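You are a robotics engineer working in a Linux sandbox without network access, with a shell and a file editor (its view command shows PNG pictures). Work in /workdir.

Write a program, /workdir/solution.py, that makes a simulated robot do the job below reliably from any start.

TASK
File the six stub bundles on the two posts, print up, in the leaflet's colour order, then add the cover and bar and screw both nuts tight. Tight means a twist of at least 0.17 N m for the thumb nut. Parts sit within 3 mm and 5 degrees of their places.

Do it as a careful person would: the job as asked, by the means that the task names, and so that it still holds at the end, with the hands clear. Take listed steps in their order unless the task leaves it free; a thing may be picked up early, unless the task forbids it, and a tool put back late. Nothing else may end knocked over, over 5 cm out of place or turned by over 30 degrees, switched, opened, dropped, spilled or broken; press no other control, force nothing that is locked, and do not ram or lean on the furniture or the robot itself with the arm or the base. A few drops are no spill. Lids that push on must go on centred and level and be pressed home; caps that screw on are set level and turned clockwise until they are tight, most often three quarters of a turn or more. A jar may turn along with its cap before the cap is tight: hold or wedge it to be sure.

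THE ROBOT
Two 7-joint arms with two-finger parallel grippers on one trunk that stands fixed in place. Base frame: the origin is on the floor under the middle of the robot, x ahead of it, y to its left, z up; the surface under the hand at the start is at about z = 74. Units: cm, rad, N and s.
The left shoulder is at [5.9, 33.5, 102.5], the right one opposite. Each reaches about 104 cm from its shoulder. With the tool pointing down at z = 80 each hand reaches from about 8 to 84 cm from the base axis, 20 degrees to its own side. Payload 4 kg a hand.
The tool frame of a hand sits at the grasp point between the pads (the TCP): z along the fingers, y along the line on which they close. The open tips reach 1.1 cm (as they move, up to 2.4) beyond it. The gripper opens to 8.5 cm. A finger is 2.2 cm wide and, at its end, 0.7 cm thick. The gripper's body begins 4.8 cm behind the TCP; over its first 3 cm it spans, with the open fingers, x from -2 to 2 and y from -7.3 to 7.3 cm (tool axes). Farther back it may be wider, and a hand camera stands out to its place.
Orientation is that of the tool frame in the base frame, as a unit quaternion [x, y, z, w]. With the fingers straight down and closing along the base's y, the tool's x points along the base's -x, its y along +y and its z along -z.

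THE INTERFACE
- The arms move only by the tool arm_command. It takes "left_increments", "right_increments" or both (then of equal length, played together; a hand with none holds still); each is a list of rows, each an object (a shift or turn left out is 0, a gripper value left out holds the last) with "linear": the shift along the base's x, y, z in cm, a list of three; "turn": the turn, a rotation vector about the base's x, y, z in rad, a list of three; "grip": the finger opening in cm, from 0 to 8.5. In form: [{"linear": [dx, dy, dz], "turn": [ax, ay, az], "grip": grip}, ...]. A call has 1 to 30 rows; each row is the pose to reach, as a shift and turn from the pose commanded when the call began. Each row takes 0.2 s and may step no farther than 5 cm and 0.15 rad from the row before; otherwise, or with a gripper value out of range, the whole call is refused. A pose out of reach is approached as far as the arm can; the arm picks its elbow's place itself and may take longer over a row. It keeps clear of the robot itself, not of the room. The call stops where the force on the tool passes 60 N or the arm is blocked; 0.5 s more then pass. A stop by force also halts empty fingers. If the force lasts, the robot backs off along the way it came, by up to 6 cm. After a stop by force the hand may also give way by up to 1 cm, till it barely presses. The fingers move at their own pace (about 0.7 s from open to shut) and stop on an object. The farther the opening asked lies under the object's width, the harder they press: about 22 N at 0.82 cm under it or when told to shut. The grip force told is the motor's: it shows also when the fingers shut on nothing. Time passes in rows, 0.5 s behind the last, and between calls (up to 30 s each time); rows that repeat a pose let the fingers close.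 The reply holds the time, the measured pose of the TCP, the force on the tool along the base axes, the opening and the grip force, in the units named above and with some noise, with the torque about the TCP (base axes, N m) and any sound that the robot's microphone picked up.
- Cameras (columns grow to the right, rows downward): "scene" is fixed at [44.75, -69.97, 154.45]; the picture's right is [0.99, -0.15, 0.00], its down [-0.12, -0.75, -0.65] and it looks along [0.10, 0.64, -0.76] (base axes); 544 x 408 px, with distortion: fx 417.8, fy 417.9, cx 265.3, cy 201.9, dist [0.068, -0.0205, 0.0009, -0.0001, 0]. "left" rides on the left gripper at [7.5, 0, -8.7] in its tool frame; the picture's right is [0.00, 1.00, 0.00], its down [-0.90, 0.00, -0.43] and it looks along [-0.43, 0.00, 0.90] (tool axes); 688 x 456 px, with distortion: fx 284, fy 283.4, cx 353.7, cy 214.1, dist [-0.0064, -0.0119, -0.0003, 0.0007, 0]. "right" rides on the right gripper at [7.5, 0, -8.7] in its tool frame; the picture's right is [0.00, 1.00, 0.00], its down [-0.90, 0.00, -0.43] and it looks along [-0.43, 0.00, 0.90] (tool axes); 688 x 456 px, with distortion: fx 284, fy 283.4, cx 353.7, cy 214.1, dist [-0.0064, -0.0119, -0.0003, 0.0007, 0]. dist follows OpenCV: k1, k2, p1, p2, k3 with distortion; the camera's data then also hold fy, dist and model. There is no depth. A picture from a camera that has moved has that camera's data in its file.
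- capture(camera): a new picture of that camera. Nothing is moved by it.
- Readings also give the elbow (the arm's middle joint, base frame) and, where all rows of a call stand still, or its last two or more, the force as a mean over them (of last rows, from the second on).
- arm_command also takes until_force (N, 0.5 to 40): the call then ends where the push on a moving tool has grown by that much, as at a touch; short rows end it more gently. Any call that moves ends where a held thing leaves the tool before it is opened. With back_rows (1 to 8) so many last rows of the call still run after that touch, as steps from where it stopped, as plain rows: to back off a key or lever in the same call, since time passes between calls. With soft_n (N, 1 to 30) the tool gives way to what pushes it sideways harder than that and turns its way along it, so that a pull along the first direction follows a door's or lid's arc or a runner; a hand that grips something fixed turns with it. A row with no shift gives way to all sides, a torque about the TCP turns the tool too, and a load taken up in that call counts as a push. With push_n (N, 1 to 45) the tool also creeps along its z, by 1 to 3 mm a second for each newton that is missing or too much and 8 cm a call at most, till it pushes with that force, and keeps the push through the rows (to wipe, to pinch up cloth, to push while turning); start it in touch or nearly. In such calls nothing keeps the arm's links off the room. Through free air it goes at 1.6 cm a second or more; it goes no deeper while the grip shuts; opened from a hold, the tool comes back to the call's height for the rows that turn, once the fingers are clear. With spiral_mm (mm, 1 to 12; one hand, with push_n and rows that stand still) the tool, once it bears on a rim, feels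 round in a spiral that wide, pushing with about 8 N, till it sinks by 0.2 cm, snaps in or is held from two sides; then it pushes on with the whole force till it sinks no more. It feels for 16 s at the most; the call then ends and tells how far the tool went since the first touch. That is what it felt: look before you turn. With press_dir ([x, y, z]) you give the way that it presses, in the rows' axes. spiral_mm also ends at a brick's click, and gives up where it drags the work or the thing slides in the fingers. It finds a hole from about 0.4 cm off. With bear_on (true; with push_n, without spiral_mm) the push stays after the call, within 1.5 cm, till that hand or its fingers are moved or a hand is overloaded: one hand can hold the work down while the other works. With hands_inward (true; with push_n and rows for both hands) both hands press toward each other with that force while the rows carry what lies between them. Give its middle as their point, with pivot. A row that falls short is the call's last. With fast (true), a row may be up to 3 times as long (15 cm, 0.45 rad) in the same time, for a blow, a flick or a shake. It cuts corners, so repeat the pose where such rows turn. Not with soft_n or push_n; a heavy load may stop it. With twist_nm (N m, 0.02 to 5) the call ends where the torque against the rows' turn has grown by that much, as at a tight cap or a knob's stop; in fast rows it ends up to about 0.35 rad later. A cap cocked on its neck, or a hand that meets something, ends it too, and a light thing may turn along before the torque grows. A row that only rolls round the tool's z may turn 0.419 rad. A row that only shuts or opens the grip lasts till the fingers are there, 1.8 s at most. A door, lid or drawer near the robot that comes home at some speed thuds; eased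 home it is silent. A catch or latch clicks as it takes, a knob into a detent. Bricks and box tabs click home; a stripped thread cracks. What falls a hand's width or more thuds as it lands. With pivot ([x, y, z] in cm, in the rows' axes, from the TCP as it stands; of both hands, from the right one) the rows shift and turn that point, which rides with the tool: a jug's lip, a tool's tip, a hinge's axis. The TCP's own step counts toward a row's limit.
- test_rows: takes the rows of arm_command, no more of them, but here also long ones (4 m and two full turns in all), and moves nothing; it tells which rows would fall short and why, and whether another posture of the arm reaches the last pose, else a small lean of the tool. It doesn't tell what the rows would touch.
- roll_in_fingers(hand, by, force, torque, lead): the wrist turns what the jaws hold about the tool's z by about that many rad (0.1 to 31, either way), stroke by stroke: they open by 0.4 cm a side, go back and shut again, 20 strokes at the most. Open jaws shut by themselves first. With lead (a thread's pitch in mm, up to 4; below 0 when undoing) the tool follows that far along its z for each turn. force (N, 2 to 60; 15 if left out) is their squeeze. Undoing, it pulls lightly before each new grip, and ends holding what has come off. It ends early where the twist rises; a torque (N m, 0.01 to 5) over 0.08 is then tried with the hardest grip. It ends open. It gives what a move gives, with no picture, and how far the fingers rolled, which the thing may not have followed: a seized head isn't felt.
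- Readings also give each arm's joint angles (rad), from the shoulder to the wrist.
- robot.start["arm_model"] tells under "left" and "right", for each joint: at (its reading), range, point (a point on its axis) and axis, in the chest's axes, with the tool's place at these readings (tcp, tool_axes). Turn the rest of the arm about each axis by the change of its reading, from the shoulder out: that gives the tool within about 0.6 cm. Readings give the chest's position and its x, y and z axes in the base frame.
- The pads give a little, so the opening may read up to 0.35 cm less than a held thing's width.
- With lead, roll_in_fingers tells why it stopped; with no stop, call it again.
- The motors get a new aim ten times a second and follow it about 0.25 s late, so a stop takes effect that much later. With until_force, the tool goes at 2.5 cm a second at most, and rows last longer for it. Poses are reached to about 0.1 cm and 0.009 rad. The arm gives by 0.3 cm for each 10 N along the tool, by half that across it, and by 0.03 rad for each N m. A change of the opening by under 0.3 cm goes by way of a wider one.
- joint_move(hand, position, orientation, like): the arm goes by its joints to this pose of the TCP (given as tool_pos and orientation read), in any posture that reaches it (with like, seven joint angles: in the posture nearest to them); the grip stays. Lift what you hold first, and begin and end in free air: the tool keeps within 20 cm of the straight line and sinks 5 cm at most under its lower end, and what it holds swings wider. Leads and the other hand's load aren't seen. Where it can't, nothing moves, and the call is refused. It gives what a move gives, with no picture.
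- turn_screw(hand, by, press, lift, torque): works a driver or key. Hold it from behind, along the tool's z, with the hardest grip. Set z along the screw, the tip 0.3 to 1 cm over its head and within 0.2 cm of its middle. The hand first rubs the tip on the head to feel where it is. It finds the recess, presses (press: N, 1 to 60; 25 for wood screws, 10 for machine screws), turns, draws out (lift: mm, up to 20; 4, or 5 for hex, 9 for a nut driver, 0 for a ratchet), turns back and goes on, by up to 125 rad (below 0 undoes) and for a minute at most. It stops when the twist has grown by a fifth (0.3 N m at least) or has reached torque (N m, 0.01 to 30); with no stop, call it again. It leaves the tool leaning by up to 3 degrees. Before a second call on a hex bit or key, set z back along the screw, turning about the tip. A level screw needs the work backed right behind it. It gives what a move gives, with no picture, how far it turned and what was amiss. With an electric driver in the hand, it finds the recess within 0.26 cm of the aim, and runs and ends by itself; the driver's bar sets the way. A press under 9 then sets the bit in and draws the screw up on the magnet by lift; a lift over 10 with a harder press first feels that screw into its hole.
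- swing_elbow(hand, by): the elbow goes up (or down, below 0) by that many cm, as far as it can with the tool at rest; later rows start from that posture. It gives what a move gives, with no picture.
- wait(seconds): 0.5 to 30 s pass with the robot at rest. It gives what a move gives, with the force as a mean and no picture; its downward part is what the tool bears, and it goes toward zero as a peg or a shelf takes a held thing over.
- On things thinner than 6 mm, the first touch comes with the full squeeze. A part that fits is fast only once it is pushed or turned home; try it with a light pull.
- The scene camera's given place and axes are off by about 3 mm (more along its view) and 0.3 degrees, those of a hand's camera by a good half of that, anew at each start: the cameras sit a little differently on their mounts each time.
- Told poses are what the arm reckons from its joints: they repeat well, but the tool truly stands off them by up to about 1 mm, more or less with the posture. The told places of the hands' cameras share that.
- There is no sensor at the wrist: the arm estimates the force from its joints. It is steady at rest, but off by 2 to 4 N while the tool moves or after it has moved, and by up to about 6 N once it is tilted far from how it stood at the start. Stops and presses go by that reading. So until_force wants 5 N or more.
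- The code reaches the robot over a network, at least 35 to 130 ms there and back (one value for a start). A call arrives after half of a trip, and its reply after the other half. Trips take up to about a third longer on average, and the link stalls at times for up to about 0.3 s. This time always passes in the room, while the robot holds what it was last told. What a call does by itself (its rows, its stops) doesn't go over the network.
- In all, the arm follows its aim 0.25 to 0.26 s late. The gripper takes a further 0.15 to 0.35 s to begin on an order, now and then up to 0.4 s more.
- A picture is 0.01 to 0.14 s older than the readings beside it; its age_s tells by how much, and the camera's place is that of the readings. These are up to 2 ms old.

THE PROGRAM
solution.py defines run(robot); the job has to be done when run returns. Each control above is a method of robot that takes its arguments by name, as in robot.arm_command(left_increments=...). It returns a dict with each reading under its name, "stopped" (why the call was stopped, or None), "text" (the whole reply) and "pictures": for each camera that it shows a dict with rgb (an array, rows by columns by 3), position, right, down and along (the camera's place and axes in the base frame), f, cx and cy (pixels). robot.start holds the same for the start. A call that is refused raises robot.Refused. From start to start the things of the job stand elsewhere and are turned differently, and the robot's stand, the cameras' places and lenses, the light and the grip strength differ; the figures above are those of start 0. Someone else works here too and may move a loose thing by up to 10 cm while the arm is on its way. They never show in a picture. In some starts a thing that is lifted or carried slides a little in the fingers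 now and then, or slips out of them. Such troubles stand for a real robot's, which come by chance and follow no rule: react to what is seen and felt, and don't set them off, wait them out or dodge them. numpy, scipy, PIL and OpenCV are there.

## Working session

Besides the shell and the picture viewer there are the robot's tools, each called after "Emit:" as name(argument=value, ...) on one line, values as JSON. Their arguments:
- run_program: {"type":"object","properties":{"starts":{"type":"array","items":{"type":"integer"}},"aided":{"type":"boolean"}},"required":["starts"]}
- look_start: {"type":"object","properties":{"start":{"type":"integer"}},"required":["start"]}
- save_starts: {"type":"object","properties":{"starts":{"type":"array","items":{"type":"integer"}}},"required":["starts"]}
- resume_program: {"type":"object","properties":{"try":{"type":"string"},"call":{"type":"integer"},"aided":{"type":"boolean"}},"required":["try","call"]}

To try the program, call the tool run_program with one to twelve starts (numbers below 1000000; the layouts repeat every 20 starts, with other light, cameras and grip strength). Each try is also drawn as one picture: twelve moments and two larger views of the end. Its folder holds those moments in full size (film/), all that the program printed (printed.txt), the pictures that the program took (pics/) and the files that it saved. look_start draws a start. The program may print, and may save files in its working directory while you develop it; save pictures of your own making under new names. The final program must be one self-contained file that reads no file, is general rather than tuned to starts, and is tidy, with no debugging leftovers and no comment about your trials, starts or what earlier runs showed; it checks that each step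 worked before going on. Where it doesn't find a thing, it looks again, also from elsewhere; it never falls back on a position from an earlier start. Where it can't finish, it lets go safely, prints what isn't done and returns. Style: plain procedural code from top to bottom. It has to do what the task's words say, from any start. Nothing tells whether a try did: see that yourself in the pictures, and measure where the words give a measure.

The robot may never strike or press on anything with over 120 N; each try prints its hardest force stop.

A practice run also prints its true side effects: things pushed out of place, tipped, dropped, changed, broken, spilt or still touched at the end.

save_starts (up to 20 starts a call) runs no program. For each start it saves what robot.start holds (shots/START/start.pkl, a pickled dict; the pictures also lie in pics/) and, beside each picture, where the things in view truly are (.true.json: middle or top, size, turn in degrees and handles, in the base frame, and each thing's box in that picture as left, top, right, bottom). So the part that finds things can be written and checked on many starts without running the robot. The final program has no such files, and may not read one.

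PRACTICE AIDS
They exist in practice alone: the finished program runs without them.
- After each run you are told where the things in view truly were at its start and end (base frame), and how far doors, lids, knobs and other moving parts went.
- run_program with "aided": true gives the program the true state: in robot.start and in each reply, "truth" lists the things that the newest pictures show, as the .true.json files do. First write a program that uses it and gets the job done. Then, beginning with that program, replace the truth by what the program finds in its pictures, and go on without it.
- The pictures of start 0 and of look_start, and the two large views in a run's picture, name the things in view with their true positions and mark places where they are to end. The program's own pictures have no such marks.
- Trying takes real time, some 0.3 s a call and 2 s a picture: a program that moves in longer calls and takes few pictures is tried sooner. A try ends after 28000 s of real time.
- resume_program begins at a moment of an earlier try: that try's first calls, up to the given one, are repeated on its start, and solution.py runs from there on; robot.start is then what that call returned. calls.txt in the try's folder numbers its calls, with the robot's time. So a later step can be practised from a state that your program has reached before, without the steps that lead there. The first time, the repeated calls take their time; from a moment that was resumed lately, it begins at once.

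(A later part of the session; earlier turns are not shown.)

```bash
cd /workdir/dev; cat s1_vision.py
```

```text
# ---------------------------------------------------------------- pictures

def camera_pose(view):
    return nudged(view["tool"] @ view["mount"], view["correction"][:6])


def project(view, points):
    """The pixels at which points of the base frame show."""
    lens, (zoom, shift_u, shift_v) = view["lens"], view["correction"][6:]
    local = apply(inverse(camera_pose(view)), points)
    depth = np.maximum(local[..., 2], 0.05)
    x, y = local[..., 0] / depth, local[..., 1] / depth
    k1, k2, p1, p2, k3 = lens["dist"]
    r2 = np.minimum(x * x + y * y, 2.6)
    gain = 1 + r2 * (k1 + r2 * (k2 + r2 * k3)) + 2 * (p2 * x + p1 * y)
    return np.stack([lens["f"] * (1 + zoom) * (x * gain + p2 * r2) + lens["cx"] + shift_u,
                     lens["fy"] * (1 + zoom) * (y * gain + p1 * r2) + lens["cy"] + shift_v], -1)


def sample(image, pixels):
    columns = np.clip(pixels[..., 0] + 0.5, 0, image.shape[1] - 1).astype(int)
    rows = np.clip(pixels[..., 1] + 0.5, 0, image.shape[0] - 1).astype(int)
    return image[rows, columns]


def gripper_mask(view, opening):
    """The pixels that the hand's own gripper covers, and the rim of the picture."""
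    mask = np.ones(view["rgb"].shape[:2], np.uint8)
    mask[3:-3, 3:-3] = 0
    pad, tip = opening / 2, tip_reach(opening)
    hulls = [[(1.1, pad, tip), (1.1, pad + 0.8, tip), (1.1, pad, tip - 3.9), (0.8, pad + 1.9, tip - 3.9)],
             [(1.95, pad - 0.1, tip - 4.5), (1.95, pad + 1.2, tip - 4.5), (1.35, pad + 2.9, tip - 4.6),
              (1.95, pad / 3 + 0.6, -6.2), (1.35, 7.0, -7.0)],
             [(2.0, 0, -5.45), (2.0, 1.5, -5.45), (2.0, 0, -8.0), (2.0, 4.5, -8.0)]]
    for hull, side in itertools.product(hulls, (-1, 1)):
        corners = [(front * x, side * y, z) for x, y, z in hull for front in (-1, 1)]
        pixels = project(view, apply(view["tool"], corners))
        cv2.fillConvexPoly(mask, cv2.convexHull(pixels.round().astype(np.int32)), 1)
    return cv2.dilate(mask, np.ones((5, 5), np.uint8)) > 0


def edge_directions(image):
    """Cosine and sine of twice the edge's direction at each pixel; near 0 where there is no edge."""
    gx, gy = cv2.Sobel(image, -1, 1, 0) / 8, cv2.Sobel(image, -1, 0, 1) / 8
    xx, yy, xy = (gx * gx).mean(2), (gy * gy).mean(2), (gx * gy).mean(2)
    return np.dstack([yy - xx, -2 * xy]) / (xx + yy + 6.0)[..., None]


def make_view(job, hand, picture):
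    """A picture with its camera, its edge directions and its colours."""
    rgb = picture["rgb"].astype(np.float32)
    view = {"rgb": cv2.GaussianBlur(rgb, (0, 0), 0.7), "lens": picture, "tool": tool(job, hand),
            "mount": job["mount"][hand], "correction": job["correction"][hand], "solids": []}
    view["masked"] = gripper_mask(view, job["now"][hand + "_width"])

    smooth = cv2.GaussianBlur(rgb, (0, 0), 1.3)
    view["edges"] = edge_directions(smooth)

    pixels = project(view, lattice(np.arange(25, 90, 0.5), span(55, 0.5), [job["table"]]))
    table = sample(smooth, pixels[~sample(view["masked"], pixels)]) + 1
    if len(table) < 100:
        table = smooth[::8, ::8].reshape(-1, 3) + 1
    tints = unit(table)
    grey = np.median(table[length(tints - np.median(tints, 0)).argsort()[:len(table) // 2]], 0)
    view["hsv"] = cv2.cvtColor((view["rgb"] + 1) / grey, cv2.COLOR_RGB2HSV)
    return view


def told_camera_pose(picture):
    axes = np.array([picture["right"], picture["down"], picture["along"]]).T
    return frame(picture["position"], Rotation.from_matrix(axes).as_matrix())


def look(job, hand):
    return make_view(job, hand, job["robot"].capture(camera=hand)["pictures"][hand])


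def behind_things(view, points):
    hidden = np.zeros(points.shape[:-1], bool)
    for solid in view["solids"]:
        hidden |= box_hides(solid, camera_pose(view)[:3, 3], points)
    return hidden


def visible(view, points):
    return ~(sample(view["masked"], project(view, points)) | behind_things(view, points))


def likeness(view, name):
    """How well each pixel suits the surface of the part, from 0 to 1."""
    hue, saturation, value = cv2.split(view["hsv"])
    if name == "file":
        return np.clip((0.95 - value) / 0.5, 0, 1) * (saturation < 0.3)
    if name == "bar":
        return (saturation < 0.27).astype(np.float32)
    middle, tolerance, least = COLOUR[name.split()[-1]]
    glare = kind_of(name) == "nut" and (view["rgb"][..., :2].min(2) > 205) & (value > 1.2)
    return ((np.abs((hue - middle + 180) % 360 - 180) < tolerance) & (saturation > least) | glare).astype(np.float32)


# ---------------------------------------------------------------- fitting outlines to pictures

def circle(middle, radius, count):
    """An outline is a list of rows: a point, and the counter-clockwise direction of the edge there."""
    angles = np.arange(count) * 2 * np.pi / count
    cos, sin, zero = np.cos(angles), np.sin(angles), np.zeros(count)
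    return np.stack([middle[0] + radius * cos, middle[1] + radius * sin, zero, -sin, cos, zero], 1)


def rim(kind, grown=0.0):
    """The outline of a part's top face."""
    a, b = SIZE[kind][0] / 2 + grown, SIZE[kind][1] / 2 + grown
    if kind == "nut":
        return circle((0, 0), a, 36)
    z = -0.1 if kind == "file" else 0.0
    sides = [(x, s * b, z, -s, 0, 0) for s in (-1, 1) for x in np.linspace(0.4 - a, a - 0.4, 22)]
    ends = [(s * a, y, z, 0, s, 0) for s in (-1, 1) for y in np.linspace(0.3 - b, b - 0.3, 12)]
    return np.array(sides + ends, float)


def outline(kind):
    radius = 0.275 if kind == "nut" else 0.325
    return np.vstack([rim(kind)] + [circle(hole, radius, 12) for hole in HOLES[kind]])


def in_picture(view, model, pose):
    """The pixels of an outline and its directions there."""
    pixels = project(view, apply(pose, model[:, :3]))
    return pixels, unit(project(view, apply(pose, model[:, :3] + 0.01 * model[:, 3:])) - pixels)


def edge_match(view, model, poses):
    """For each pose and each point of the outline, how well an edge of the picture runs along it there."""
    pixels, along = in_picture(view, model, poses)
    edges = sample(view["edges"], pixels)
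    match = edges[..., 0] * (along[..., 0] ** 2 - along[..., 1] ** 2) + edges[..., 1] * 2 * along.prod(-1)
    return np.where(sample(view["masked"], pixels), 0.4, match)


def best_match(view, model, poses):
    return poses[edge_match(view, model[::2], poses).mean(1).argmax()]


def find_edges(view, model, pose, reach):
    """For each point of an outline: the edge's pixel within reach, its normal, and a weight."""
    pixels, along = in_picture(view, model, pose)
    across = along[:, ::-1] * [1, -1]
    steps = np.arange(-reach - 1.0, reach + 1.01, 0.25)
    profile = 0
    for aside in (-1.2, 0.0, 1.2):
        where = ((pixels + aside * along)[:, None] + steps[:, None] * across[:, None]).astype(np.float32)
        profile = profile + cv2.remap(view["rgb"], where[..., 0], where[..., 1], cv2.INTER_CUBIC) / 3
    slope = np.sqrt(((profile[:, 4:] - profile[:, :-4]) ** 2).mean(2))
    peaks = np.where((slope[:, 1:-1] >= slope[:, :-2]) & (slope[:, 1:-1] >= slope[:, 2:]), slope[:, 1:-1], 0)
    rows, best = np.arange(len(model)), (peaks * np.exp(-0.5 * (steps[3:-3] / reach) ** 2)).argmax(1)
    before, top, after = (slope[rows, best + i] for i in range(3))
    offset = steps[3:-3][best] + 0.125 * np.clip((after - before) / np.maximum(2 * top - before - after, 1e-6), -1, 1)
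    weight = np.clip((peaks[rows, best] - 2.0) / 5.0, 0, 1) * visible(view, apply(pose, model[:, :3]))
    return pixels + offset[:, None] * across, across, weight


def edge_errors(view, model, pose, edges):
    return ((project(view, apply(pose, model[:, :3])) - edges[0]) * edges[1]).sum(-1)


def trust(view, model, pose):
    """Weights that are low where a side face shows beside the edge and may be taken for it."""
    toward_eye = unit(apply(inverse(pose), camera_pose(view)[:3, 3]) - model[:, :3])
    return np.where((np.cross(model[:, 3:], UP) * toward_eye).sum(1) > 0.02, 0.3, 1.0)


def refine(views, model, start, doubt, expected=None):
    """The pose that fits the edges in the views, and the share of the outline that bears it out.

    doubt tells how far each of the six coordinates may be from the expected pose.
    """
    expected = start if expected is None else expected
    offset = inverse(expected) @ start
    change, stiffness = np.r_[offset[:3, 3], turn_of(offset)], np.diag(1 / np.square(doubt))
    trusted = np.hstack([trust(view, model, start) for view in views])
    for reach in (4.0, 2.5, 1.5):
        found = [find_edges(view, model, nudged(expected, change), reach) for view in views]
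        strength = np.hstack([edges[2] for edges in found])
        for _ in range(4):
            poses = nudged(expected, change + np.eye(7, 6, -1) * 1e-4)
            errors = np.hstack([edge_errors(view, model, poses, edges) for view, edges in zip(views, found)])
            slopes, errors = (errors[1:] - errors[0]) / 1e-4, errors[0]
            weight = strength * trusted / (1 + (errors / (0.3 * reach)) ** 2)
            change = change - np.linalg.solve((slopes * weight) @ slopes.T + stiffness,
                                              (slopes * weight) @ errors + stiffness @ change)
    pose = nudged(expected, change)
    seen = sum(visible(view, apply(pose, model[:, :3])).sum() for view in views)
    return pose, ((np.abs(errors) < 1.0) & (strength > 0.15)).sum() / max(seen, 0.45 * len(errors))


def mean_over(view, image, pose, points):
    """The mean of an image over the visible ones of a part's points; 0 if none is visible."""
    points = apply(pose, points[:, :3])
    values = sample(image, project(view, points))[visible(view, points)]
    return float(values.mean()) if len(values) else 0.0


def marks(view, kind, pose):
    """How clearly the part's holes, or the cover's white label, show where they belong."""
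    _, saturation, value = cv2.split(view["hsv"])
    label = 0.0
    if kind == "cover":
        value = value * saturation
        label = mean_over(view, saturation < 0.3, pose, lattice(span(3.4, 0.4), [-1.9, -0.4], [0]))
    inside = mean_over(view, value, pose, np.vstack([circle(hole, 0.13, 8) for hole in HOLES[kind]]))
    around = mean_over(view, value, pose, np.vstack([circle(hole, 0.58, 12) for hole in HOLES[kind]]))
    return (around - inside) / max(around, 0.01) + label


def ink_share(view, pose):
    """The share of fine dark strokes where a bundle or the cover has its print."""
    green = view["rgb"][..., 1] + 4
    ink = green < 0.85 * cv2.morphologyEx(green, cv2.MORPH_CLOSE, np.ones((7, 7), np.uint8))
    return mean_over(view, ink, pose, lattice(span(6.4, 0.1), np.arange(-1.7, 0.1, 0.1), [0]))


def colour_match(view, name, pose, beyond=0.0):
    """The share of the part's colour just inside its outline, less so many times the share outside it."""
    kind, like = kind_of(name), likeness(view, name)
    return mean_over(view, like, pose, rim(kind, -0.35)) - beyond * mean_over(view, like, pose, rim(kind, 1.3))


def fit_part(view, name, guess, heights=(0.0,), room=1.0):
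    """The pose of a part that lies near the guess, and the belief in it from 0 to 1."""
    kind, model = kind_of(name), outline(kind_of(name))
    step = np.clip(length(camera_pose(view)[:3, 3] - guess[:3, 3]) / 90, 0.15, 0.3)
    yaws = [0] if kind == "nut" else span(0.12, step / 7)
    changes = lattice(span(room, step), span(room, step), [0], [0], [0], yaws)
    eye = camera_pose(view)[:3, 3]
    sight = (guess[:3, 3] - eye) / (guess[2, 3] - eye[2])
    pose = best_match(view, rim(kind), np.vstack([nudged(frame(sight * h) @ guess, changes) for h in heights]))
    doubt = [1.0, 1.0, 0.25, 0.005, 0.005, 0.2]
    if kind in ("bundle", "cover"):
        pose = refine([view], rim(kind), pose, doubt)[0]
        pose = max(pose, pose @ flat(yaw=np.pi), key=lambda way: marks(view, kind, way))
    pose, support = refine([view], model, pose, doubt)
    mouths = [pose, raised(pose, NUT_COLLAR_HEIGHT)] if kind == "nut" else [pose]
    marked = np.clip(max(marks(view, kind, mouth) for mouth in mouths) / 0.2, 0, 1)
    return pose, support * marked * np.clip(colour_match(view, name, pose, 0.5 * (kind != "bar")) / 0.7, 0, 1)


def level_below(view, height, cell):
    """A grid of points at this height, in rows along x, that covers the table below the camera."""
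    eye = camera_pose(view)[:3, 3]
    xs, ys = np.arange(15, 102, cell), eye[1] + span(1.2 * (eye[2] - height), cell)
    return lattice(xs, ys, [height]).reshape(len(xs), len(ys), 3).swapaxes(0, 1)


def likely_places(view, name, height, count):
    """Rough poses at which the part's top face may lie at this height, by its colour and outline."""
    kind, cell = kind_of(name), 0.25 if kind_of(name) in ("bar", "nut") else 0.5
    points = level_below(view, height, cell)
    pixels, seen = project(view, points), visible(view, points)
    colour = cv2.GaussianBlur(sample(likeness(view, name), pixels) * seen, (0, 0), 0.8)
    if colour.sum() * cell ** 2 < 0.3 * SIZE[kind][0] * SIZE[kind][1]:
        return []
    edges = edge_directions(cv2.GaussianBlur(sample(view["rgb"], pixels), (0, 0), 0.8) * 0.12 / cell)
    edges = edges * seen[..., None]
    model, half = rim(kind), int((np.hypot(*SIZE[kind][:2]) / 2 + 2) / cell)
    yaws = [0.0] if kind == "nut" else np.arange(0, np.pi, cell / 3.5)
    responses = np.zeros((len(yaws),) + colour.shape, np.float32)
    for response, yaw in zip(responses, yaws):
        twice = 2 * (np.arctan2(model[:, 4], model[:, 3]) + yaw)
        probes = [(colour, rim(kind, -0.5), 1.0), (colour, rim(kind, 1.0), 0.0 if kind == "bar" else -1.0),
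                  (edges[..., 0], model, np.cos(twice)), (edges[..., 1], model, np.sin(twice))]
        for image, where, weight in probes[:2] if kind in ("bundle", "cover") else probes:
            template = np.zeros((2 * half + 1, 2 * half + 1), np.float32)
            cells = (apply(flat(yaw=yaw), where[:, :3]) / cell).round().astype(int) + half
            np.add.at(template, (cells[:, 1], cells[:, 0]), weight / len(where))
            response += cv2.filter2D(image, -1, template, borderType=cv2.BORDER_CONSTANT)
    best, places = responses.max(0), []
    while len(places) < count and best.max() > 0.3:
        at = np.unravel_index(best.argmax(), best.shape)
        places.append(flat(*points[at], yaws[responses[:, at[0], at[1]].argmax()]))
        best[length(points - points[at]) < 2.0] = 0
    return places


# ---------------------------------------------------------------- parts that lie askew

def corners_of(kind):
    a, b, thickness = SIZE[kind]
    if kind == "nut":
        depths = NUT_COLLAR_HEIGHT / 2, thickness - NUT_COLLAR_HEIGHT / 2
        return np.vstack([circle((0, 0), a / 2, 12)[:, :3] - UP * depth for depth in depths])
    return lattice([-a / 2, a / 2], [-b / 2, b / 2], [0, -thickness])


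def other_face(kind, pose):
    return pose @ frame(-UP * SIZE[kind][2], DOWN)


def height_over(supports, points):
    """For each set of points, its least height over the boxes that stand beneath it."""
    heights = []
    for middle, half in supports:
        local = apply(inverse(middle), points)
        heights.append(np.where((np.abs(local[..., :2]) < half[:2] - 0.4).all(-1), local[..., 2] - half[2], 99))
    return np.min(heights, (0, -1))


def search(kind, misfit, eye, ground, yaws, supports):
    """The resting pose with the least misfit near the line from the eye to a point of the ground, and that misfit."""
    random, count, (a, b, thickness) = np.random.default_rng(0), len(yaws), SIZE[kind]
    body = np.vstack([corners_of(kind), lattice(span(a * 0.35, 1.3), [-0.35 * b, 0.35 * b], [-thickness])])
    sight = (eye - ground) / (eye - ground)[2]
    starts = ground + sight * random.uniform(0, FILE_HEIGHT, (count, 1))
    supports = [solid for solid in supports if box_distance(solid, starts).min() < a / 2 + 4]
    pitches = random.uniform(-0.9, 0.9, count) * random.choice([0, 0.5, 1], count)
    rolls = random.choice([0, 0, np.pi / 2], count) + random.normal(0, 0.07 * b, count)
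    poses = np.repeat(frame()[None], count, 0)
    poses[:, :3, :3] = Rotation.from_euler("ZYX", np.c_[yaws, pitches, rolls]).as_matrix()
    poses[:, :3, 3] = starts + poses[:, :3, 0] * random.normal(0, a / 10, (count, 1)) + poses[:, :3, 2] * thickness / 2
    poses[:, :3, 3] -= sight * height_over(supports, apply(poses, body))[:, None]
    for scale in 0.9 ** np.arange(28):
        gaps = height_over(supports, apply(poses, body))
        misfits = misfit(poses) + 0.5 * np.clip(-gaps - 0.2, 0, None) + 0.05 * np.clip(gaps - 0.2, 0, 2)
        best = poses[misfits.argsort()[:20]]
        steps = random.normal(size=(300, 7)) * (random.random((300, 7)) < 0.4) * scale
        poses = nudged(np.repeat(best, 15, 0), steps[:, :6] * [0.6, 0.4, 0.4, 0.8 / b, 1.5 / a, 0.8 / a])
        poses[:, :3, 3] += sight * steps[:, 6:]
        poses = np.vstack([best, poses])
    return max(best[0], other_face(kind, best[0]), key=lambda pose: pose[2, 2]), misfits.min()


def patches(view, name):
    """The borders of the picture's patches of the part's colour; a nut's glare would run into anything white."""
    kind = kind_of(name)
    mask = (likeness(view, "brass" if kind == "nut" else name) * ~view["masked"]).astype(np.uint8)
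    mask = cv2.morphologyEx(cv2.medianBlur(mask, 3), cv2.MORPH_CLOSE, np.ones((7, 7), np.uint8))
    borders = cv2.findContours(mask, cv2.RETR_EXTERNAL, cv2.CHAIN_APPROX_NONE)[0]
    return [border[:, 0] for border in borders if cv2.contourArea(border) > 25 * SIZE[kind][0]]


def overhang(view, corners, border):
    """By how many pixels each set of corners reaches past the border, all round; hidden corners count little."""
    ways = circle((0, 0), 1, 24)[:, :2].T
    past = project(view, corners) @ ways - (border @ ways).max(0)
    return np.where(behind_things(view, corners)[..., None], np.minimum(past, 3.5), past).max(1)


def coloured_fits(views, name, table, supports):
    """Poses at which the part's silhouette fills patches of its colour in all the views, each with its misfit."""
    kind = kind_of(name)
    ground = lattice(np.arange(15, 102, 0.5), span(65, 0.5), [table + 0.3])
    views = [(view, patches(view, name)) for view in views]
    eye, ground_pixels = camera_pose(views[0][0])[:3, 3], project(views[0][0], ground)
    for patch in sorted(views[0][1], key=len)[::-1][:8]:
        off = length(ground_pixels - patch.mean(0))
        middle = ground[off.argmin()]
        sight = middle + np.arange(FILE_HEIGHT)[:, None] * (eye - middle) / (eye - middle)[2]
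        seen = []
        for view, found in views:
            unlike = [length(other.mean(0) - project(view, sight)).min() + 20 * abs(np.log(len(other) / len(patch)))
                      for other in found]
            if min(unlike, default=np.inf) < 100 and not sample(view["masked"], project(view, sight[1])):
                seen.append((view, found[np.argmin(unlike)]))
        if off.min() > 10 or len(seen) < 2:
            continue

        def misfit(poses):
            errors = [overhang(view, apply(poses, corners_of(kind)), border) for view, border in seen]
            # The worst of three views counts for less, as the part may be hidden in it. A nut seldom rests half tipped.
            by_view = np.sort(np.log1p(np.square(errors) / 6.25).mean(2), 0)
            by_view[2:] = np.minimum(by_view[2:], 2.5)
            total = np.average(by_view, 0, [1, 1, 0.3][:len(seen)])
            return total + 0.25 * (kind == "nut") * np.sin(np.pi * poses[:, 2, 2] ** 2)

        yield search(kind, misfit, eye, middle, span(np.pi / 2, 0.002), supports)


def hole_pairs(view, height):
    """Rough poses of the bar, seen as if at this height, from the clearest pairs of small dark spots."""
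    points = level_below(view, height, 0.15)
    value = sample(view["hsv"][..., 2] * ~view["masked"], project(view, points)) + 0.05
    darkness = 1 - value / cv2.erode(value, cv2.circle(np.zeros((9, 9), np.uint8), (4, 4), 4, 1))
    darkness *= sample(likeness(view, "bar"), project(view, points + [0.5, 0, 0]))
    spots, pairs = [], []
    while len(spots) < 25 and darkness.max() > 0.2:
        spot = points[np.unravel_index(darkness.argmax(), darkness.shape)]
        pairs += [((spot + other) / 2, other - spot) for other in spots if 4.5 < length(other - spot) < 11]
        spots.append(spot)
        darkness[length(points - spot) < 1.0] = 0
    return [flat(*middle, np.arctan2(way[1], way[0])) for middle, way in pairs[:4]]


def bar_fits(views, name, table, supports):
    """Poses at which the views show the edges and the holes of the bar, each with its misfit."""
    top, thickness = rim(name)[::2], SIZE[name][2]
    model = np.vstack([top, top - [0, 0, thickness, 0, 0, 0]])
    faces = np.repeat([UP, -UP], len(top), 0), np.cross(model[:, 3:], UP)
    halves = np.array([model[:, 0] < 0, model[:, 0] > 0], float).T
    spots = np.array([(x + step, y, 0) for step in (0, -0.8, 0.8) for x, y in HOLES[name]])

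    def misfit(poses):
        scores, sightings = 0, 0
        for view in views:
            eye = apply(inverse(poses), camera_pose(view)[None, :3, 3])
            shown = np.any([((eye - model[:, :3]) * normals).sum(-1) > 0 for normals in faces], 0)
            points = apply(poses, spots - UP * thickness * (eye[..., 2:] < 0))
            _, saturation, value = np.moveaxis(sample(view["hsv"], project(view, np.split(points, 3, 1))), -1, 0)
            holes = np.clip(2.5 * (1 - value[0] / value[1:].min(0)), 0, 1) * (saturation[1:] < 0.5).mean(0)
            edges = (edge_match(view, model, poses) * shown) @ halves / np.maximum(shown @ halves, 1)
            seen = visible(view, points[:, :2] + 0.2 * UP)
            scores += np.array([edges * (saturation[1:] < 0.27).mean(0), holes]) * seen
            sightings += seen
        edges, holes = scores / np.maximum(sightings, 2)
        return 1 - 0.6 * edges.mean(1) - 0.4 * holes.min(1) + 0.1 * np.abs(poses[:, 2, 1] * poses[:, 2, 2])

    eye = camera_pose(views[0])[:3, 3]
    for guess in hole_pairs(views[0], table + thickness) + likely_places(views[0], name, table + thickness, 4):
        pose, least = search(name, misfit, eye, guess[:3, 3], yaw_of(guess) + span(0.05, 0.0001), supports)
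        # Edges without holes will do only on bare table, since the other things have straight edges too.
        alone = all(box_distance(solid, [*pose[:2, 3], table]) > 3.5 for solid in supports[1:])
        if least < 0.4 or (alone and pose[2, 3] < table + 2.5):
            yield pose, least


# ---------------------------------------------------------------- the file and the leaflet

def stack_height(stack):
    return sum(SIZE[kind_of(name)][2] for name in stack if kind_of(name) != "nut")


def plates_of(stack):
    return [name for name in stack if kind_of(name) in ("bundle", "cover")]


def file_outline(job, view, pose):
    """The edges of the base and the flanks of the bare posts that this camera sees past the stack."""
    eye = apply(inverse(pose), camera_pose(view)[:3, 3])
    base, pile = rim("file"), stack_height(plates_of(job["stack"]))
    model = [base, base[trust(view, base, pose) < 1] - [0, 0, SIZE["file"][2] - 0.2, 0, 0, 0]]
    for x, y in [place for post, place in enumerate(POSTS) if post not in job["nutted"]]:
        aside = POST_RADIUS * unit(np.cross(UP, [x, y, 0] - eye))
        heights = np.linspace(POST_HEIGHT - 0.35, stack_height(job["stack"]) + 0.3, 8)
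        model.append([np.r_[[x, y, z] + side * aside, UP] for side in (-1, 1) for z in heights])
    model = np.vstack(model)
    return model[~box_hides(box(flat(z=pile), (15.6, 6.0, pile)), eye, model[:, :3])]


def fit_file(job, view, guess, room):
    """The pose of the file near the guess, and the belief in it from 0 to 1.

    The stack has play on the posts, so its top is left out of the last, fine fit while a post is bare.
    """
    plates = plates_of(job["stack"])
    top = [rim(kind_of(name)) + [0, 0, stack_height(plates), 0, 0, 0] for name in plates[-1:]]
    model = np.vstack([file_outline(job, view, guess)] + top * (1 + len(job["nutted"])))
    step = np.clip(length(camera_pose(view)[:3, 3] - guess[:3, 3]) / 140, 0.12, 0.3)
    changes = lattice(span(room, step), span(room, step), [0], [0], [0], span(room / 9, step / 8))
    pose, support = max((refine([view], model, start, [1.0, 1.0, 0.05, 0.001, 0.001, 0.2])
                         for start in (guess, best_match(view, model, nudged(guess, changes)))), key=lambda fit: fit[1])
    if len(job["nutted"]) < len(POSTS):
        pose = refine([view], file_outline(job, view, pose), pose, [0.1, 0.1, 0.03, 0.001, 0.001, 0.015])[0]
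    return pose, support


def post_support(job, view, pose):
    """The share of the bare posts' flanks that show as edges."""
    model = file_outline(job, view, pose)
    model = model[model[:, 5] == 1]
    edges = find_edges(view, model, pose, 1.5)
    return float(np.mean(edges[2] * (np.abs(edge_errors(view, model, pose, edges)) < 1.5)))


def read_leaflet(view, table):
    """The leaflet's pose and the colours of its steps 2 to 7; None if it can't be read."""
    darkest = view["rgb"].min(2) + 1
    paper = cv2.morphologyEx(darkest, cv2.MORPH_CLOSE, np.ones((61, 61), np.uint8))
    ink = cv2.GaussianBlur(np.minimum(1 - darkest / paper, 0.5) * ~view["masked"], (0, 0), 2.5)
    across, up = LEAFLET_CELL
    cells = np.array([((column - 1.5) * across, (1 - row) * up - 1.2, 0) for row in range(3) for column in range(4)])
    drawn = (cells[:, None] + [(-2, 0.8, 0), (2, -0.4, 0), (0, -1.5, 0)]).reshape(-1, 3)
    blank = (cells[:, None] + [(0.5, 3.4, 0), (-3.5, -3.6, 0), (4.3, 1.4, 0)]).reshape(-1, 3)
    best, pose = -1.0, None
    for yaw in span(0.6, 0.05) - np.pi / 2:
        sloped = flat(yaw=yaw) @ frame(rotation=turn([LEAFLET_SLOPE, 0, 0])) @ flat(y=SIZE["leaflet"][1] / 2)
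        feet = lattice(np.arange(65, 110, 0.7), span(55, 0.7), [table])
        inked, bare = (sample(ink, project(view, feet[:, None] + apply(sloped, spots))) for spots in (drawn, blank))
        score = inked.mean(1) - bare.mean(1)
        if score.max() > best:
            best, pose = score.max(), frame(feet[score.argmax()]) @ sloped
    changes = lattice(span(1.2, 0.3), span(1.2, 0.3), span(1.2, 0.6), [0], span(0.06, 0.03), span(0.04, 0.02))
    pose = best_match(view, rim("leaflet"), nudged(pose, changes))
    pose = refine([view], rim("leaflet"), pose, [0.5, 0.5, 0.5, 0.03, 0.03, 0.03])[0]

    white = np.median(sample(view["rgb"], project(view, apply(pose, blank))), 0)
    page = dict(view, hsv=cv2.cvtColor((view["rgb"] + 1) / white, cv2.COLOR_RGB2HSV))
    slab = lattice(span(2.0, 0.4), span(0.4, 0.2), [0])
    slabs = [cell + apply(flat(y=0.25 + 0.18 * step, yaw=-0.3), slab) for step, cell in enumerate(cells[1:7])]
    shares = np.array([[mean_over(page, likeness(page, name), pose, points) for name in BUNDLES] for points in slabs])
    order = [BUNDLES[i] for i in shares.argmax(1)]
    return (pose, order) if sorted(order) == BUNDLES and shares.max(1).min() > 0.3 else None
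```

Emit:
run_program(starts=[232,233,234,235,236,237,238,239,512340,88881,909102,43023])

```text
start 232: the program ran to its end; ended at 1763 s after 1362 calls; force stops 0; side effects: none; picture: runs/032_start232/film.png
truly, at the start (base frame, cm): two-post bill file middle [65.6, -6.5, 78.4], turned -7.0 degrees; blue stub bundle middle [67.6, -20.8, 74.4], turned -146.0 degrees; yellow stub bundle middle [54.8, 17.0, 74.4], turned 109.0 degrees; orange stub bundle middle [57.1, -41.1, 74.4], turned 101.0 degrees; green stub bundle middle [79.6, 27.7, 74.4], turned -159.0 degrees; pink stub bundle middle [40.0, 33.0, 74.4], turned 124.0 degrees; purple stub bundle middle [42.8, -17.9, 74.4], turned 27.0 degrees; red file cover middle [71.7, 12.0, 75.3], turned -90.0 degrees; clamp bar middle [78.8, 12.0, 75.4], turned -90.0 degrees; thumb nut middle [69.4, -53.5, 74.7], turned -148.0 degrees; thumb nut middle [67.5, -33.5, 74.7], turned 130.0 degrees
truly, at the end (base frame, cm): two-post bill file middle [70.1, -12.1, 78.4], turned -24.0 degrees; blue stub bundle middle [70.1, -12.1, 75.8], turned -23.0 degrees; yellow stub bundle middle [70.0, -12.2, 76.7], turned -23.0 degrees; orange stub bundle middle [70.1, -12.1, 77.6], turned -23.0 degrees; green stub bundle middle [70.1, -12.2, 78.5], turned -23.0 degrees; pink stub bundle middle [70.1, -12.1, 79.4], turned -24.0 degrees; purple stub bundle middle [70.1, -12.1, 80.3], turned -24.0 degrees; red file cover middle [70.1, -12.2, 80.9], turned -24.0 degrees; clamp bar middle [70.7, -10.7, 81.3], turned -24.0 degrees; thumb nut middle [67.6, -9.3, 82.7], turned 150.0 degrees
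yellow: a finger came down on something
first nut: it slid in the fingers
first nut: the right arm fell short of its goal
first nut: it slid in the fingers
first nut: it slid in the fingers
first nut: it slid in the fingers
first nut: it slid in the fingers
first nut: it slid in the fingers
second nut: it slid in the fingers
second nut: it slid in the fingers
second nut: it slid in the fingers
second nut: it slid in the fingers
second nut: it slid in the fingers
second nut: it slid in the fingers
second nut: it slid in the fingers
second nut: it slid in the fingers
second nut: it slid in the fingers
second nut: it slid in the fingers
second nut: it slid in the fingers
second nut: it slid in the fingers
second nut: it slid in the fingers
second nut: it slid in the fingers
second nut: it slid in the fingers
second nut: it slid in the fingers
second nut: it slid in the fingers
second nut: it slid in the fingers
second nut: it slid in the fingers
second nut: the right arm fell short of its goal
second nut: it slid in the fingers
second nut: it slid in the fingers
second nut: stopped in row 6 (right hand): the arm was blocked (hand on something outside); the commanded pose is now the measured one
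second nut: the right arm fell short of its goal
Stopped: second nut could not be put on the file. Not on the file: second nut. Nuts not tight: 2.
standing back: stopped in row 3 (right hand): the arm was blocked (hand on something outside); the commanded pose is now the measured one

start 233: the program ran to its end; ended at 944 s after 311 calls; force stops 0; side effects: none; picture: runs/032_start233/film.png
truly, at the start (base frame, cm): two-post bill file middle [63.9, 3.2, 78.4], turned -118.0 degrees; blue stub bundle middle [50.3, -29.5, 74.4], turned -42.0 degrees; yellow stub bundle middle [64.0, 24.9, 74.4], turned -95.0 degrees; orange stub bundle middle [70.8, -24.1, 74.4], turned -90.0 degrees; green stub bundle middle [58.2, 37.2, 74.4], turned -180.0 degrees; pink stub bundle middle [45.4, 20.5, 74.4], turned -87.0 degrees; purple stub bundle middle [47.4, -3.0, 74.4], turned 89.0 degrees; red file cover middle [73.2, 26.4, 75.3], turned -83.0 degrees; clamp bar middle [80.3, 27.3, 75.4], turned -83.0 degrees; thumb nut middle [57.7, -18.2, 74.7], turned -88.0 degrees; thumb nut middle [62.2, -29.0, 74.7], turned -163.0 degrees; cover rest middle [76.0, 26.8, 74.6], turned -83.0 degrees
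truly, at the end (base frame, cm): two-post bill file middle [63.9, 3.2, 78.4], turned -118.0 degrees; blue stub bundle middle [63.9, 3.2, 75.8], turned -118.0 degrees; yellow stub bundle middle [63.9, 3.2, 76.7], turned -118.0 degrees; orange stub bundle middle [64.0, 3.2, 77.6], turned -118.0 degrees; green stub bundle middle [64.0, 3.1, 78.5], turned -118.0 degrees; pink stub bundle middle [64.0, 3.1, 79.4], turned -118.0 degrees; purple stub bundle middle [64.0, 3.2, 80.3], turned -118.0 degrees; red file cover middle [64.0, 3.2, 80.9], turned -118.0 degrees; clamp bar middle [65.3, 2.4, 81.3], turned -118.0 degrees; thumb nut middle [67.0, 5.5, 82.2], turned -80.0 degrees; thumb nut middle [63.7, -0.6, 82.2], turned 6.0 degrees
bar: no hand can get at it
Filed blue, yellow, orange, green, pink, purple, the cover and the bar; both nuts are tight.

start 234: the program ran to its end; ended at 1031 s after 423 calls; force stops 0; side effects: none; picture: runs/032_start234/film.png
truly, at the start (base frame, cm): two-post bill file middle [60.8, -1.9, 78.4], turned -159.0 degrees; blue stub bundle middle [47.0, -28.2, 74.4], turned 169.0 degrees; yellow stub bundle middle [80.3, 1.5, 74.4], turned -92.0 degrees; orange stub bundle middle [78.0, -26.1, 74.4], turned 88.0 degrees; green stub bundle middle [48.9, 25.7, 74.4], turned 129.0 degrees; pink stub bundle middle [72.1, 42.1, 74.4], turned 17.0 degrees; purple stub bundle middle [65.4, -18.5, 74.4], turned 51.0 degrees; red file cover middle [66.5, 19.5, 75.3], turned -88.0 degrees; clamp bar middle [73.6, 19.8, 75.4], turned -88.0 degrees; thumb nut middle [66.2, -34.3, 74.7], turned -7.0 degrees; thumb nut middle [68.7, -29.4, 74.7], turned -137.0 degrees
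truly, at the end (base frame, cm): two-post bill file middle [60.8, -1.9, 78.4], turned -159.0 degrees; blue stub bundle middle [60.7, -1.9, 75.8], turned -159.0 degrees; yellow stub bundle middle [60.7, -1.9, 76.7], turned -159.0 degrees; orange stub bundle middle [60.8, -2.0, 77.6], turned -160.0 degrees; green stub bundle middle [60.8, -1.9, 78.5], turned -160.0 degrees; pink stub bundle middle [60.8, -2.0, 79.4], turned -159.0 degrees; purple stub bundle middle [60.8, -2.0, 80.3], turned -160.0 degrees; red file cover middle [60.8, -2.0, 80.9], turned -160.0 degrees; clamp bar middle [61.3, -3.5, 81.3], turned -159.0 degrees; thumb nut middle [64.6, -2.2, 82.2], turned -100.0 degrees; thumb nut middle [58.0, -4.7, 82.2], turned 103.0 degrees
green: it slid in the fingers
second nut: it does not sit in the fingers as it should
second nut: it left the fingers
Filed blue, yellow, orange, green, pink, purple, the cover and the bar; both nuts are tight.

start 235: the program ran to its end; ended at 1119 s after 424 calls; force stops 0; side effects: none; picture: runs/032_start235/film.png
truly, at the start (base frame, cm): two-post bill file middle [70.7, 3.2, 78.4], turned 30.0 degrees; blue stub bundle middle [43.0, -29.0, 74.4], turned 164.0 degrees; yellow stub bundle middle [74.1, 35.8, 74.4], turned -171.0 degrees; orange stub bundle middle [70.1, -23.5, 74.4], turned 65.0 degrees; green stub bundle middle [43.7, 28.1, 74.4], turned 166.0 degrees; pink stub bundle middle [48.0, 14.0, 74.4], turned -166.0 degrees; purple stub bundle middle [47.7, -7.4, 74.4], turned 14.0 degrees; red file cover middle [73.6, 21.5, 75.3], turned -103.0 degrees; clamp bar middle [80.5, 20.0, 75.4], turned -103.0 degrees; thumb nut middle [58.4, -15.4, 74.7], turned 135.0 degrees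; thumb nut middle [59.1, -31.7, 74.7], turned 175.0 degrees; cover rest middle [76.3, 20.9, 74.6], turned -103.0 degrees
truly, at the end (base frame, cm): two-post bill file middle [70.6, 3.3, 78.4], turned 31.0 degrees; blue stub bundle middle [70.7, 3.4, 75.8], turned 31.0 degrees; yellow stub bundle middle [70.6, 3.3, 76.7], turned 31.0 degrees; orange stub bundle middle [70.7, 3.3, 77.6], turned 31.0 degrees; green stub bundle middle [70.7, 3.3, 78.5], turned 31.0 degrees; pink stub bundle middle [70.6, 3.3, 79.4], turned 31.0 degrees; purple stub bundle middle [70.7, 3.3, 80.3], turned 31.0 degrees; red file cover middle [70.6, 3.3, 80.9], turned 31.0 degrees; clamp bar middle [69.8, 4.6, 81.3], turned -149.0 degrees; thumb nut middle [66.8, 2.9, 82.2], turned 11.0 degrees; thumb nut middle [72.8, 6.5, 82.2], turned -80.0 degrees
blue: a finger came down on something
Filed blue, yellow, orange, green, pink, purple, the cover and the bar; both nuts are tight.

start 236: the program ran to its end; ended at 890 s after 292 calls; force stops 0; side effects: none; picture: runs/032_start236/film.png
truly, at the start (base frame, cm): two-post bill file middle [48.3, -14.7, 78.4], turned 55.0 degrees; blue stub bundle middle [51.1, -43.3, 74.4], turned 85.0 degrees; yellow stub bundle middle [61.3, 13.0, 74.4], turned -101.0 degrees; orange stub bundle middle [75.6, -33.5, 74.4], turned -67.0 degrees; green stub bundle middle [60.2, 37.4, 74.4], turned 179.0 degrees; pink stub bundle middle [42.3, 7.0, 74.4], turned -151.0 degrees; purple stub bundle middle [66.3, -8.5, 74.4], turned -117.0 degrees; red file cover middle [71.0, 19.9, 75.3], turned -93.0 degrees; clamp bar middle [78.1, 19.5, 75.4], turned -93.0 degrees; thumb nut middle [62.8, -24.2, 74.7], turned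 -136.0 degrees; thumb nut middle [58.2, -35.6, 74.7], turned -118.0 degrees; cover rest middle [73.8, 19.8, 74.6], turned -93.0 degrees
truly, at the end (base frame, cm): two-post bill file middle [48.3, -14.7, 78.4], turned 55.0 degrees; blue stub bundle middle [48.2, -14.7, 75.8], turned 55.0 degrees; yellow stub bundle middle [48.3, -14.6, 76.7], turned 56.0 degrees; orange stub bundle middle [48.2, -14.7, 77.6], turned 56.0 degrees; green stub bundle middle [48.3, -14.7, 78.5], turned 56.0 degrees; pink stub bundle middle [48.3, -14.7, 79.4], turned 56.0 degrees; purple stub bundle middle [48.3, -14.7, 80.3], turned 56.0 degrees; red file cover middle [48.3, -14.7, 80.9], turned 56.0 degrees; clamp bar middle [47.0, -13.9, 81.3], turned -125.0 degrees; thumb nut middle [48.9, -10.9, 82.2], turned 75.0 degrees; thumb nut middle [45.0, -16.7, 82.2], turned 158.0 degrees
Filed blue, yellow, orange, green, pink, purple, the cover and the bar; both nuts are tight.

start 237: the program ran to its end; ended at 1415 s after 441 calls; force stops 0; side effects: none; picture: runs/032_start237/film.png
truly, at the start (base frame, cm): two-post bill file middle [62.6, 6.4, 78.4], turned -175.0 degrees; blue stub bundle middle [75.3, -17.0, 74.4], turned -91.0 degrees; yellow stub bundle middle [62.1, 21.6, 74.4], turned -87.0 degrees; orange stub bundle middle [46.9, 4.3, 74.4], turned 102.0 degrees; green stub bundle middle [48.8, 43.9, 74.4], turned 115.0 degrees; pink stub bundle middle [47.0, 22.6, 74.4], turned -96.0 degrees; purple stub bundle middle [53.2, -8.9, 74.4], turned 6.0 degrees; red file cover middle [73.1, 29.9, 75.3], turned -64.0 degrees; clamp bar middle [79.4, 33.0, 75.4], turned -64.0 degrees; thumb nut middle [77.7, -32.1, 74.7], turned -98.0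 degrees; thumb nut middle [69.9, 18.3, 74.7], turned -72.0 degrees
truly, at the end (base frame, cm): two-post bill file middle [62.6, 6.4, 78.4], turned -175.0 degrees; blue stub bundle middle [62.6, 6.3, 75.8], turned -176.0 degrees; yellow stub bundle middle [62.7, 6.4, 76.7], turned -175.0 degrees; orange stub bundle middle [62.6, 6.3, 77.6], turned -175.0 degrees; green stub bundle middle [62.7, 6.3, 78.5], turned -175.0 degrees; pink stub bundle middle [62.6, 6.3, 79.4], turned -176.0 degrees; purple stub bundle middle [62.7, 6.3, 80.3], turned -175.0 degrees; red file cover middle [62.7, 6.3, 80.9], turned -175.0 degrees; clamp bar middle [62.8, 4.8, 81.3], turned 5.0 degrees; thumb nut middle [66.3, 5.0, 82.2], turned -178.0 degrees; thumb nut middle [59.3, 4.5, 82.2], turned 97.0 degrees
blue: it left the fingers
yellow: it left the fingers
green: it slid in the fingers
green: it slid in the fingers
green: it left the fingers
cover: it left the fingers
Filed blue, yellow, orange, green, pink, purple, the cover and the bar; both nuts are tight.

start 238: the program ran to its end; ended at 1127 s after 338 calls; force stops 0; side effects: none; picture: runs/032_start238/film.png
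truly, at the start (base frame, cm): two-post bill file middle [62.3, -25.6, 78.4], turned -91.0 degrees; blue stub bundle middle [37.7, -50.1, 74.4], turned -77.0 degrees; yellow stub bundle middle [64.0, -3.6, 74.4], turned -97.0 degrees; orange stub bundle middle [71.9, -45.4, 74.4], turned -92.0 degrees; green stub bundle middle [59.3, 15.9, 74.4], turned -58.0 degrees; pink stub bundle middle [52.6, -3.1, 74.4], turned 94.0 degrees; purple stub bundle middle [42.9, -25.7, 74.4], turned -169.0 degrees; red file cover middle [77.1, -2.0, 75.3], turned -104.0 degrees; clamp bar middle [84.0, -3.7, 75.4], turned -104.0 degrees; thumb nut middle [73.9, -17.6, 74.7], turned 113.0 degrees; thumb nut middle [76.6, -25.4, 74.7], turned -73.0 degrees
truly, at the end (base frame, cm): two-post bill file middle [62.4, -25.5, 78.4], turned -91.0 degrees; blue stub bundle middle [62.4, -25.6, 75.8], turned -90.0 degrees; yellow stub bundle middle [62.4, -25.6, 76.7], turned -91.0 degrees; orange stub bundle middle [62.5, -25.6, 77.6], turned -91.0 degrees; green stub bundle middle [62.5, -25.6, 78.5], turned -91.0 degrees; pink stub bundle middle [62.4, -25.6, 79.4], turned -90.0 degrees; purple stub bundle middle [62.5, -25.6, 80.3], turned -90.0 degrees; red file cover middle [62.5, -25.6, 80.9], turned -90.0 degrees; clamp bar middle [64.0, -25.6, 81.3], turned -90.0 degrees; thumb nut middle [64.0, -22.1, 82.2], turned -7.0 degrees; thumb nut middle [64.0, -29.1, 82.2], turned 90.0 degrees
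Filed blue, yellow, orange, green, pink, purple, the cover and the bar; both nuts are tight.

start 239: the program ran to its end; ended at 958 s after 359 calls; force stops 0; side effects: none; picture: runs/032_start239/film.png
truly, at the start (base frame, cm): two-post bill file middle [61.4, -8.2, 78.4], turned -93.0 degrees; blue stub bundle middle [62.5, -43.4, 74.4], turned 82.0 degrees; yellow stub bundle middle [82.0, 25.3, 74.4], turned 55.0 degrees; orange stub bundle middle [61.4, -29.1, 74.4], turned -4.0 degrees; green stub bundle middle [49.9, 34.6, 74.4], turned 88.0 degrees; pink stub bundle middle [78.5, -12.4, 74.4], turned -90.0 degrees; purple stub bundle middle [44.3, -2.0, 74.4], turned 71.0 degrees; red file cover middle [59.0, 20.0, 75.3], turned -92.0 degrees; clamp bar middle [66.1, 19.8, 75.4], turned -92.0 degrees; thumb nut middle [63.3, 6.3, 74.7], turned 26.0 degrees; thumb nut middle [40.2, -34.7, 74.7], turned 123.0 degrees; cover rest middle [61.8, 19.9, 74.6], turned -92.0 degrees
truly, at the end (base frame, cm): two-post bill file middle [61.5, -8.1, 78.4], turned -93.0 degrees; blue stub bundle middle [61.5, -8.2, 75.8], turned -93.0 degrees; yellow stub bundle middle [61.5, -8.2, 76.7], turned -93.0 degrees; orange stub bundle middle [61.5, -8.2, 77.6], turned -93.0 degrees; green stub bundle middle [61.5, -8.2, 78.5], turned -93.0 degrees; pink stub bundle middle [61.5, -8.1, 79.4], turned -93.0 degrees; purple stub bundle middle [61.5, -8.1, 80.3], turned -93.0 degrees; red file cover middle [61.5, -8.2, 80.9], turned -92.0 degrees; clamp bar middle [63.0, -8.2, 81.3], turned -92.0 degrees; thumb nut middle [63.2, -4.7, 82.2], turned -95.0 degrees
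bar: it slid in the fingers
Filed blue, yellow, orange, green, pink, purple, the cover and the bar; both nuts are tight.

start 512340: the program ran to its end; ended at 1189 s after 539 calls; force stops 0; side effects: none; picture: runs/032_start512340/film.png
truly, at the start (base frame, cm): two-post bill file middle [45.7, 3.1, 78.4], turned -161.0 degrees; blue stub bundle middle [71.0, -33.0, 74.4], turned 55.0 degrees; yellow stub bundle middle [62.5, 14.0, 74.4], turned -92.0 degrees; orange stub bundle middle [67.6, -3.7, 74.4], turned -120.0 degrees; green stub bundle middle [49.3, 31.9, 74.4], turned -165.0 degrees; pink stub bundle middle [45.5, 17.7, 74.4], turned 13.0 degrees; purple stub bundle middle [46.7, -33.9, 74.4], turned 32.0 degrees; red file cover middle [77.8, 19.4, 75.3], turned -117.0 degrees; clamp bar middle [84.1, 16.1, 75.4], turned -117.0 degrees; thumb nut middle [76.9, 5.0, 74.7], turned -15.0 degrees; thumb nut middle [55.8, -9.2, 74.7], turned 117.0 degrees; filing leaflet middle [94.3, -13.8, 87.3], turned -87.0 degrees
truly, at the end (base frame, cm): two-post bill file middle [45.7, 3.1, 78.4], turned -161.0 degrees; blue stub bundle middle [45.7, 3.2, 75.8], turned -161.0 degrees; yellow stub bundle middle [45.7, 3.1, 76.7], turned -161.0 degrees; orange stub bundle middle [45.7, 3.1, 77.6], turned -161.0 degrees; green stub bundle middle [45.7, 3.1, 78.5], turned -161.0 degrees; pink stub bundle middle [45.6, 3.0, 79.4], turned -160.0 degrees; purple stub bundle middle [45.7, 3.1, 80.3], turned -161.0 degrees; red file cover middle [45.7, 3.1, 80.9], turned -161.0 degrees; clamp bar middle [46.2, 1.6, 81.3], turned -161.0 degrees; thumb nut middle [49.5, 2.8, 82.2], turned -132.0 degrees; thumb nut middle [42.9, 0.5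, 82.2], turned -97.0 degrees
pink: it does not lie on the file
pink: it does not lie on the file
purple: it left the fingers
purple: it left the fingers
first nut: it left the fingers
Filed blue, yellow, orange, green, pink, purple, the cover and the bar; both nuts are tight.

start 88881: the program ran to its end; ended at 966 s after 373 calls; force stops 0; side effects: none; picture: runs/032_start88881/film.png
truly, at the start (base frame, cm): two-post bill file middle [72.0, -9.6, 78.4], turned 168.0 degrees; blue stub bundle middle [34.5, -34.0, 74.4], turned 37.0 degrees; yellow stub bundle middle [56.9, 11.9, 74.4], turned -86.0 degrees; orange stub bundle middle [68.5, -23.9, 74.4], turned -33.0 degrees; green stub bundle middle [59.9, 32.3, 74.4], turned -66.0 degrees; pink stub bundle middle [43.4, 12.4, 74.4], turned -75.0 degrees; purple stub bundle middle [46.0, -9.2, 74.4], turned -161.0 degrees; red file cover middle [71.6, 15.8, 75.3], turned -96.0 degrees; clamp bar middle [78.6, 15.0, 75.4], turned -96.0 degrees; thumb nut middle [57.8, -39.6, 74.7], turned 72.0 degrees; thumb nut middle [69.6, -37.8, 74.7], turned -121.0 degrees; cover rest middle [74.4, 15.5, 74.6], turned -96.0 degrees
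truly, at the end (base frame, cm): two-post bill file middle [71.9, -9.7, 78.4], turned 168.0 degrees; blue stub bundle middle [72.0, -9.7, 75.8], turned 168.0 degrees; yellow stub bundle middle [72.0, -9.7, 76.7], turned 168.0 degrees; orange stub bundle middle [72.0, -9.6, 77.6], turned 168.0 degrees; green stub bundle middle [72.0, -9.7, 78.5], turned 168.0 degrees; pink stub bundle middle [71.9, -9.6, 79.4], turned 168.0 degrees; purple stub bundle middle [71.9, -9.6, 80.3], turned 168.0 degrees; red file cover middle [72.0, -9.6, 80.9], turned 168.0 degrees; clamp bar middle [71.6, -11.3, 81.3], turned 168.0 degrees; thumb nut middle [68.2, -10.5, 82.2], turned -124.0 degrees; thumb nut middle [75.0, -11.9, 82.2], turned -94.0 degrees
bar: the fingers did not close on it
Filed blue, yellow, orange, green, pink, purple, the cover and the bar; both nuts are tight.

start 909102: the program ran to its end; ended at 1084 s after 417 calls; force stops 0; side effects: none; picture: runs/032_start909102/film.png
truly, at the start (base frame, cm): two-post bill file middle [51.3, -29.3, 78.4], turned 2.0 degrees; blue stub bundle middle [65.8, -47.3, 74.4], turned 163.0 degrees; yellow stub bundle middle [55.9, 23.3, 74.4], turned 54.0 degrees; orange stub bundle middle [76.3, -32.8, 74.4], turned 70.0 degrees; green stub bundle middle [73.4, 28.7, 74.4], turned 148.0 degrees; pink stub bundle middle [42.8, 3.3, 74.4], turned 153.0 degrees; purple stub bundle middle [70.8, -10.1, 74.4], turned -81.0 degrees; red file cover middle [79.1, 11.9, 75.3], turned -90.0 degrees; clamp bar middle [86.2, 11.9, 75.4], turned -90.0 degrees; thumb nut middle [53.6, -14.5, 74.7], turned -86.0 degrees; thumb nut middle [74.4, -21.0, 74.7], turned -79.0 degrees
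truly, at the end (base frame, cm): two-post bill file middle [51.3, -29.3, 78.4], turned 2.0 degrees; blue stub bundle middle [51.4, -29.2, 75.8], turned 2.0 degrees; yellow stub bundle middle [51.3, -29.3, 76.7], turned 2.0 degrees; orange stub bundle middle [51.2, -29.2, 77.6], turned 2.0 degrees; green stub bundle middle [51.3, -29.2, 78.5], turned 2.0 degrees; pink stub bundle middle [51.3, -29.2, 79.4], turned 2.0 degrees; purple stub bundle middle [51.3, -29.2, 80.3], turned 2.0 degrees; red file cover middle [51.2, -29.2, 80.9], turned 2.0 degrees; clamp bar middle [51.3, -27.7, 81.3], turned -178.0 degrees; thumb nut middle [54.7, -27.6, 82.2], turned 72.0 degrees; thumb nut middle [47.7, -27.8, 82.2], turned 166.0 degrees
bar: a finger came down on something
Filed blue, yellow, orange, green, pink, purple, the cover and the bar; both nuts are tight.

start 43023: the program ran to its end; ended at 1165 s after 499 calls; force stops 0; side effects: none; picture: runs/032_start43023/film.png
truly, at the start (base frame, cm): two-post bill file middle [41.0, 14.6, 78.4], turned -171.0 degrees; blue stub bundle middle [43.4, -36.0, 74.4], turned 14.0 degrees; yellow stub bundle middle [71.8, 33.7, 74.4], turned -170.0 degrees; orange stub bundle middle [66.8, -18.9, 74.4], turned -36.0 degrees; green stub bundle middle [54.5, 34.2, 74.4], turned -79.0 degrees; pink stub bundle middle [44.9, -4.2, 74.4], turned -11.0 degrees; purple stub bundle middle [45.8, -16.4, 74.4], turned -152.0 degrees; red file cover middle [66.2, 16.4, 75.3], turned -81.0 degrees; clamp bar middle [73.2, 17.5, 75.4], turned -81.0 degrees; thumb nut middle [58.2, 8.8, 74.7], turned -89.0 degrees; thumb nut middle [63.0, -40.7, 74.7], turned 135.0 degrees; cover rest middle [69.0, 16.9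, 74.6], turned -81.0 degrees
truly, at the end (base frame, cm): two-post bill file middle [41.0, 14.5, 78.4], turned -171.0 degrees; blue stub bundle middle [41.0, 14.5, 75.8], turned -171.0 degrees; yellow stub bundle middle [41.1, 14.6, 76.7], turned -171.0 degrees; orange stub bundle middle [40.9, 14.6, 77.6], turned -171.0 degrees; green stub bundle middle [41.0, 14.5, 78.5], turned -171.0 degrees; pink stub bundle middle [41.0, 14.5, 79.4], turned -171.0 degrees; purple stub bundle middle [40.9, 14.5, 80.3], turned -171.0 degrees; red file cover middle [41.0, 14.5, 80.9], turned -171.0 degrees; clamp bar middle [41.3, 13.0, 81.3], turned 8.0 degrees; thumb nut middle [44.7, 13.5, 82.2], turned 166.0 degrees; thumb nut middle [37.8, 12.4, 82.2], turned 37.0 degrees
blue: it slid in the fingers
yellow: a finger came down on something
yellow: it left the fingers
orange: it left the fingers
orange: it slid in the fingers
purple: it left the fingers
cover: it left the fingers
bar: it slid in the fingers
Filed blue, yellow, orange, green, pink, purple, the cover and the bar; both nuts are tight.
```

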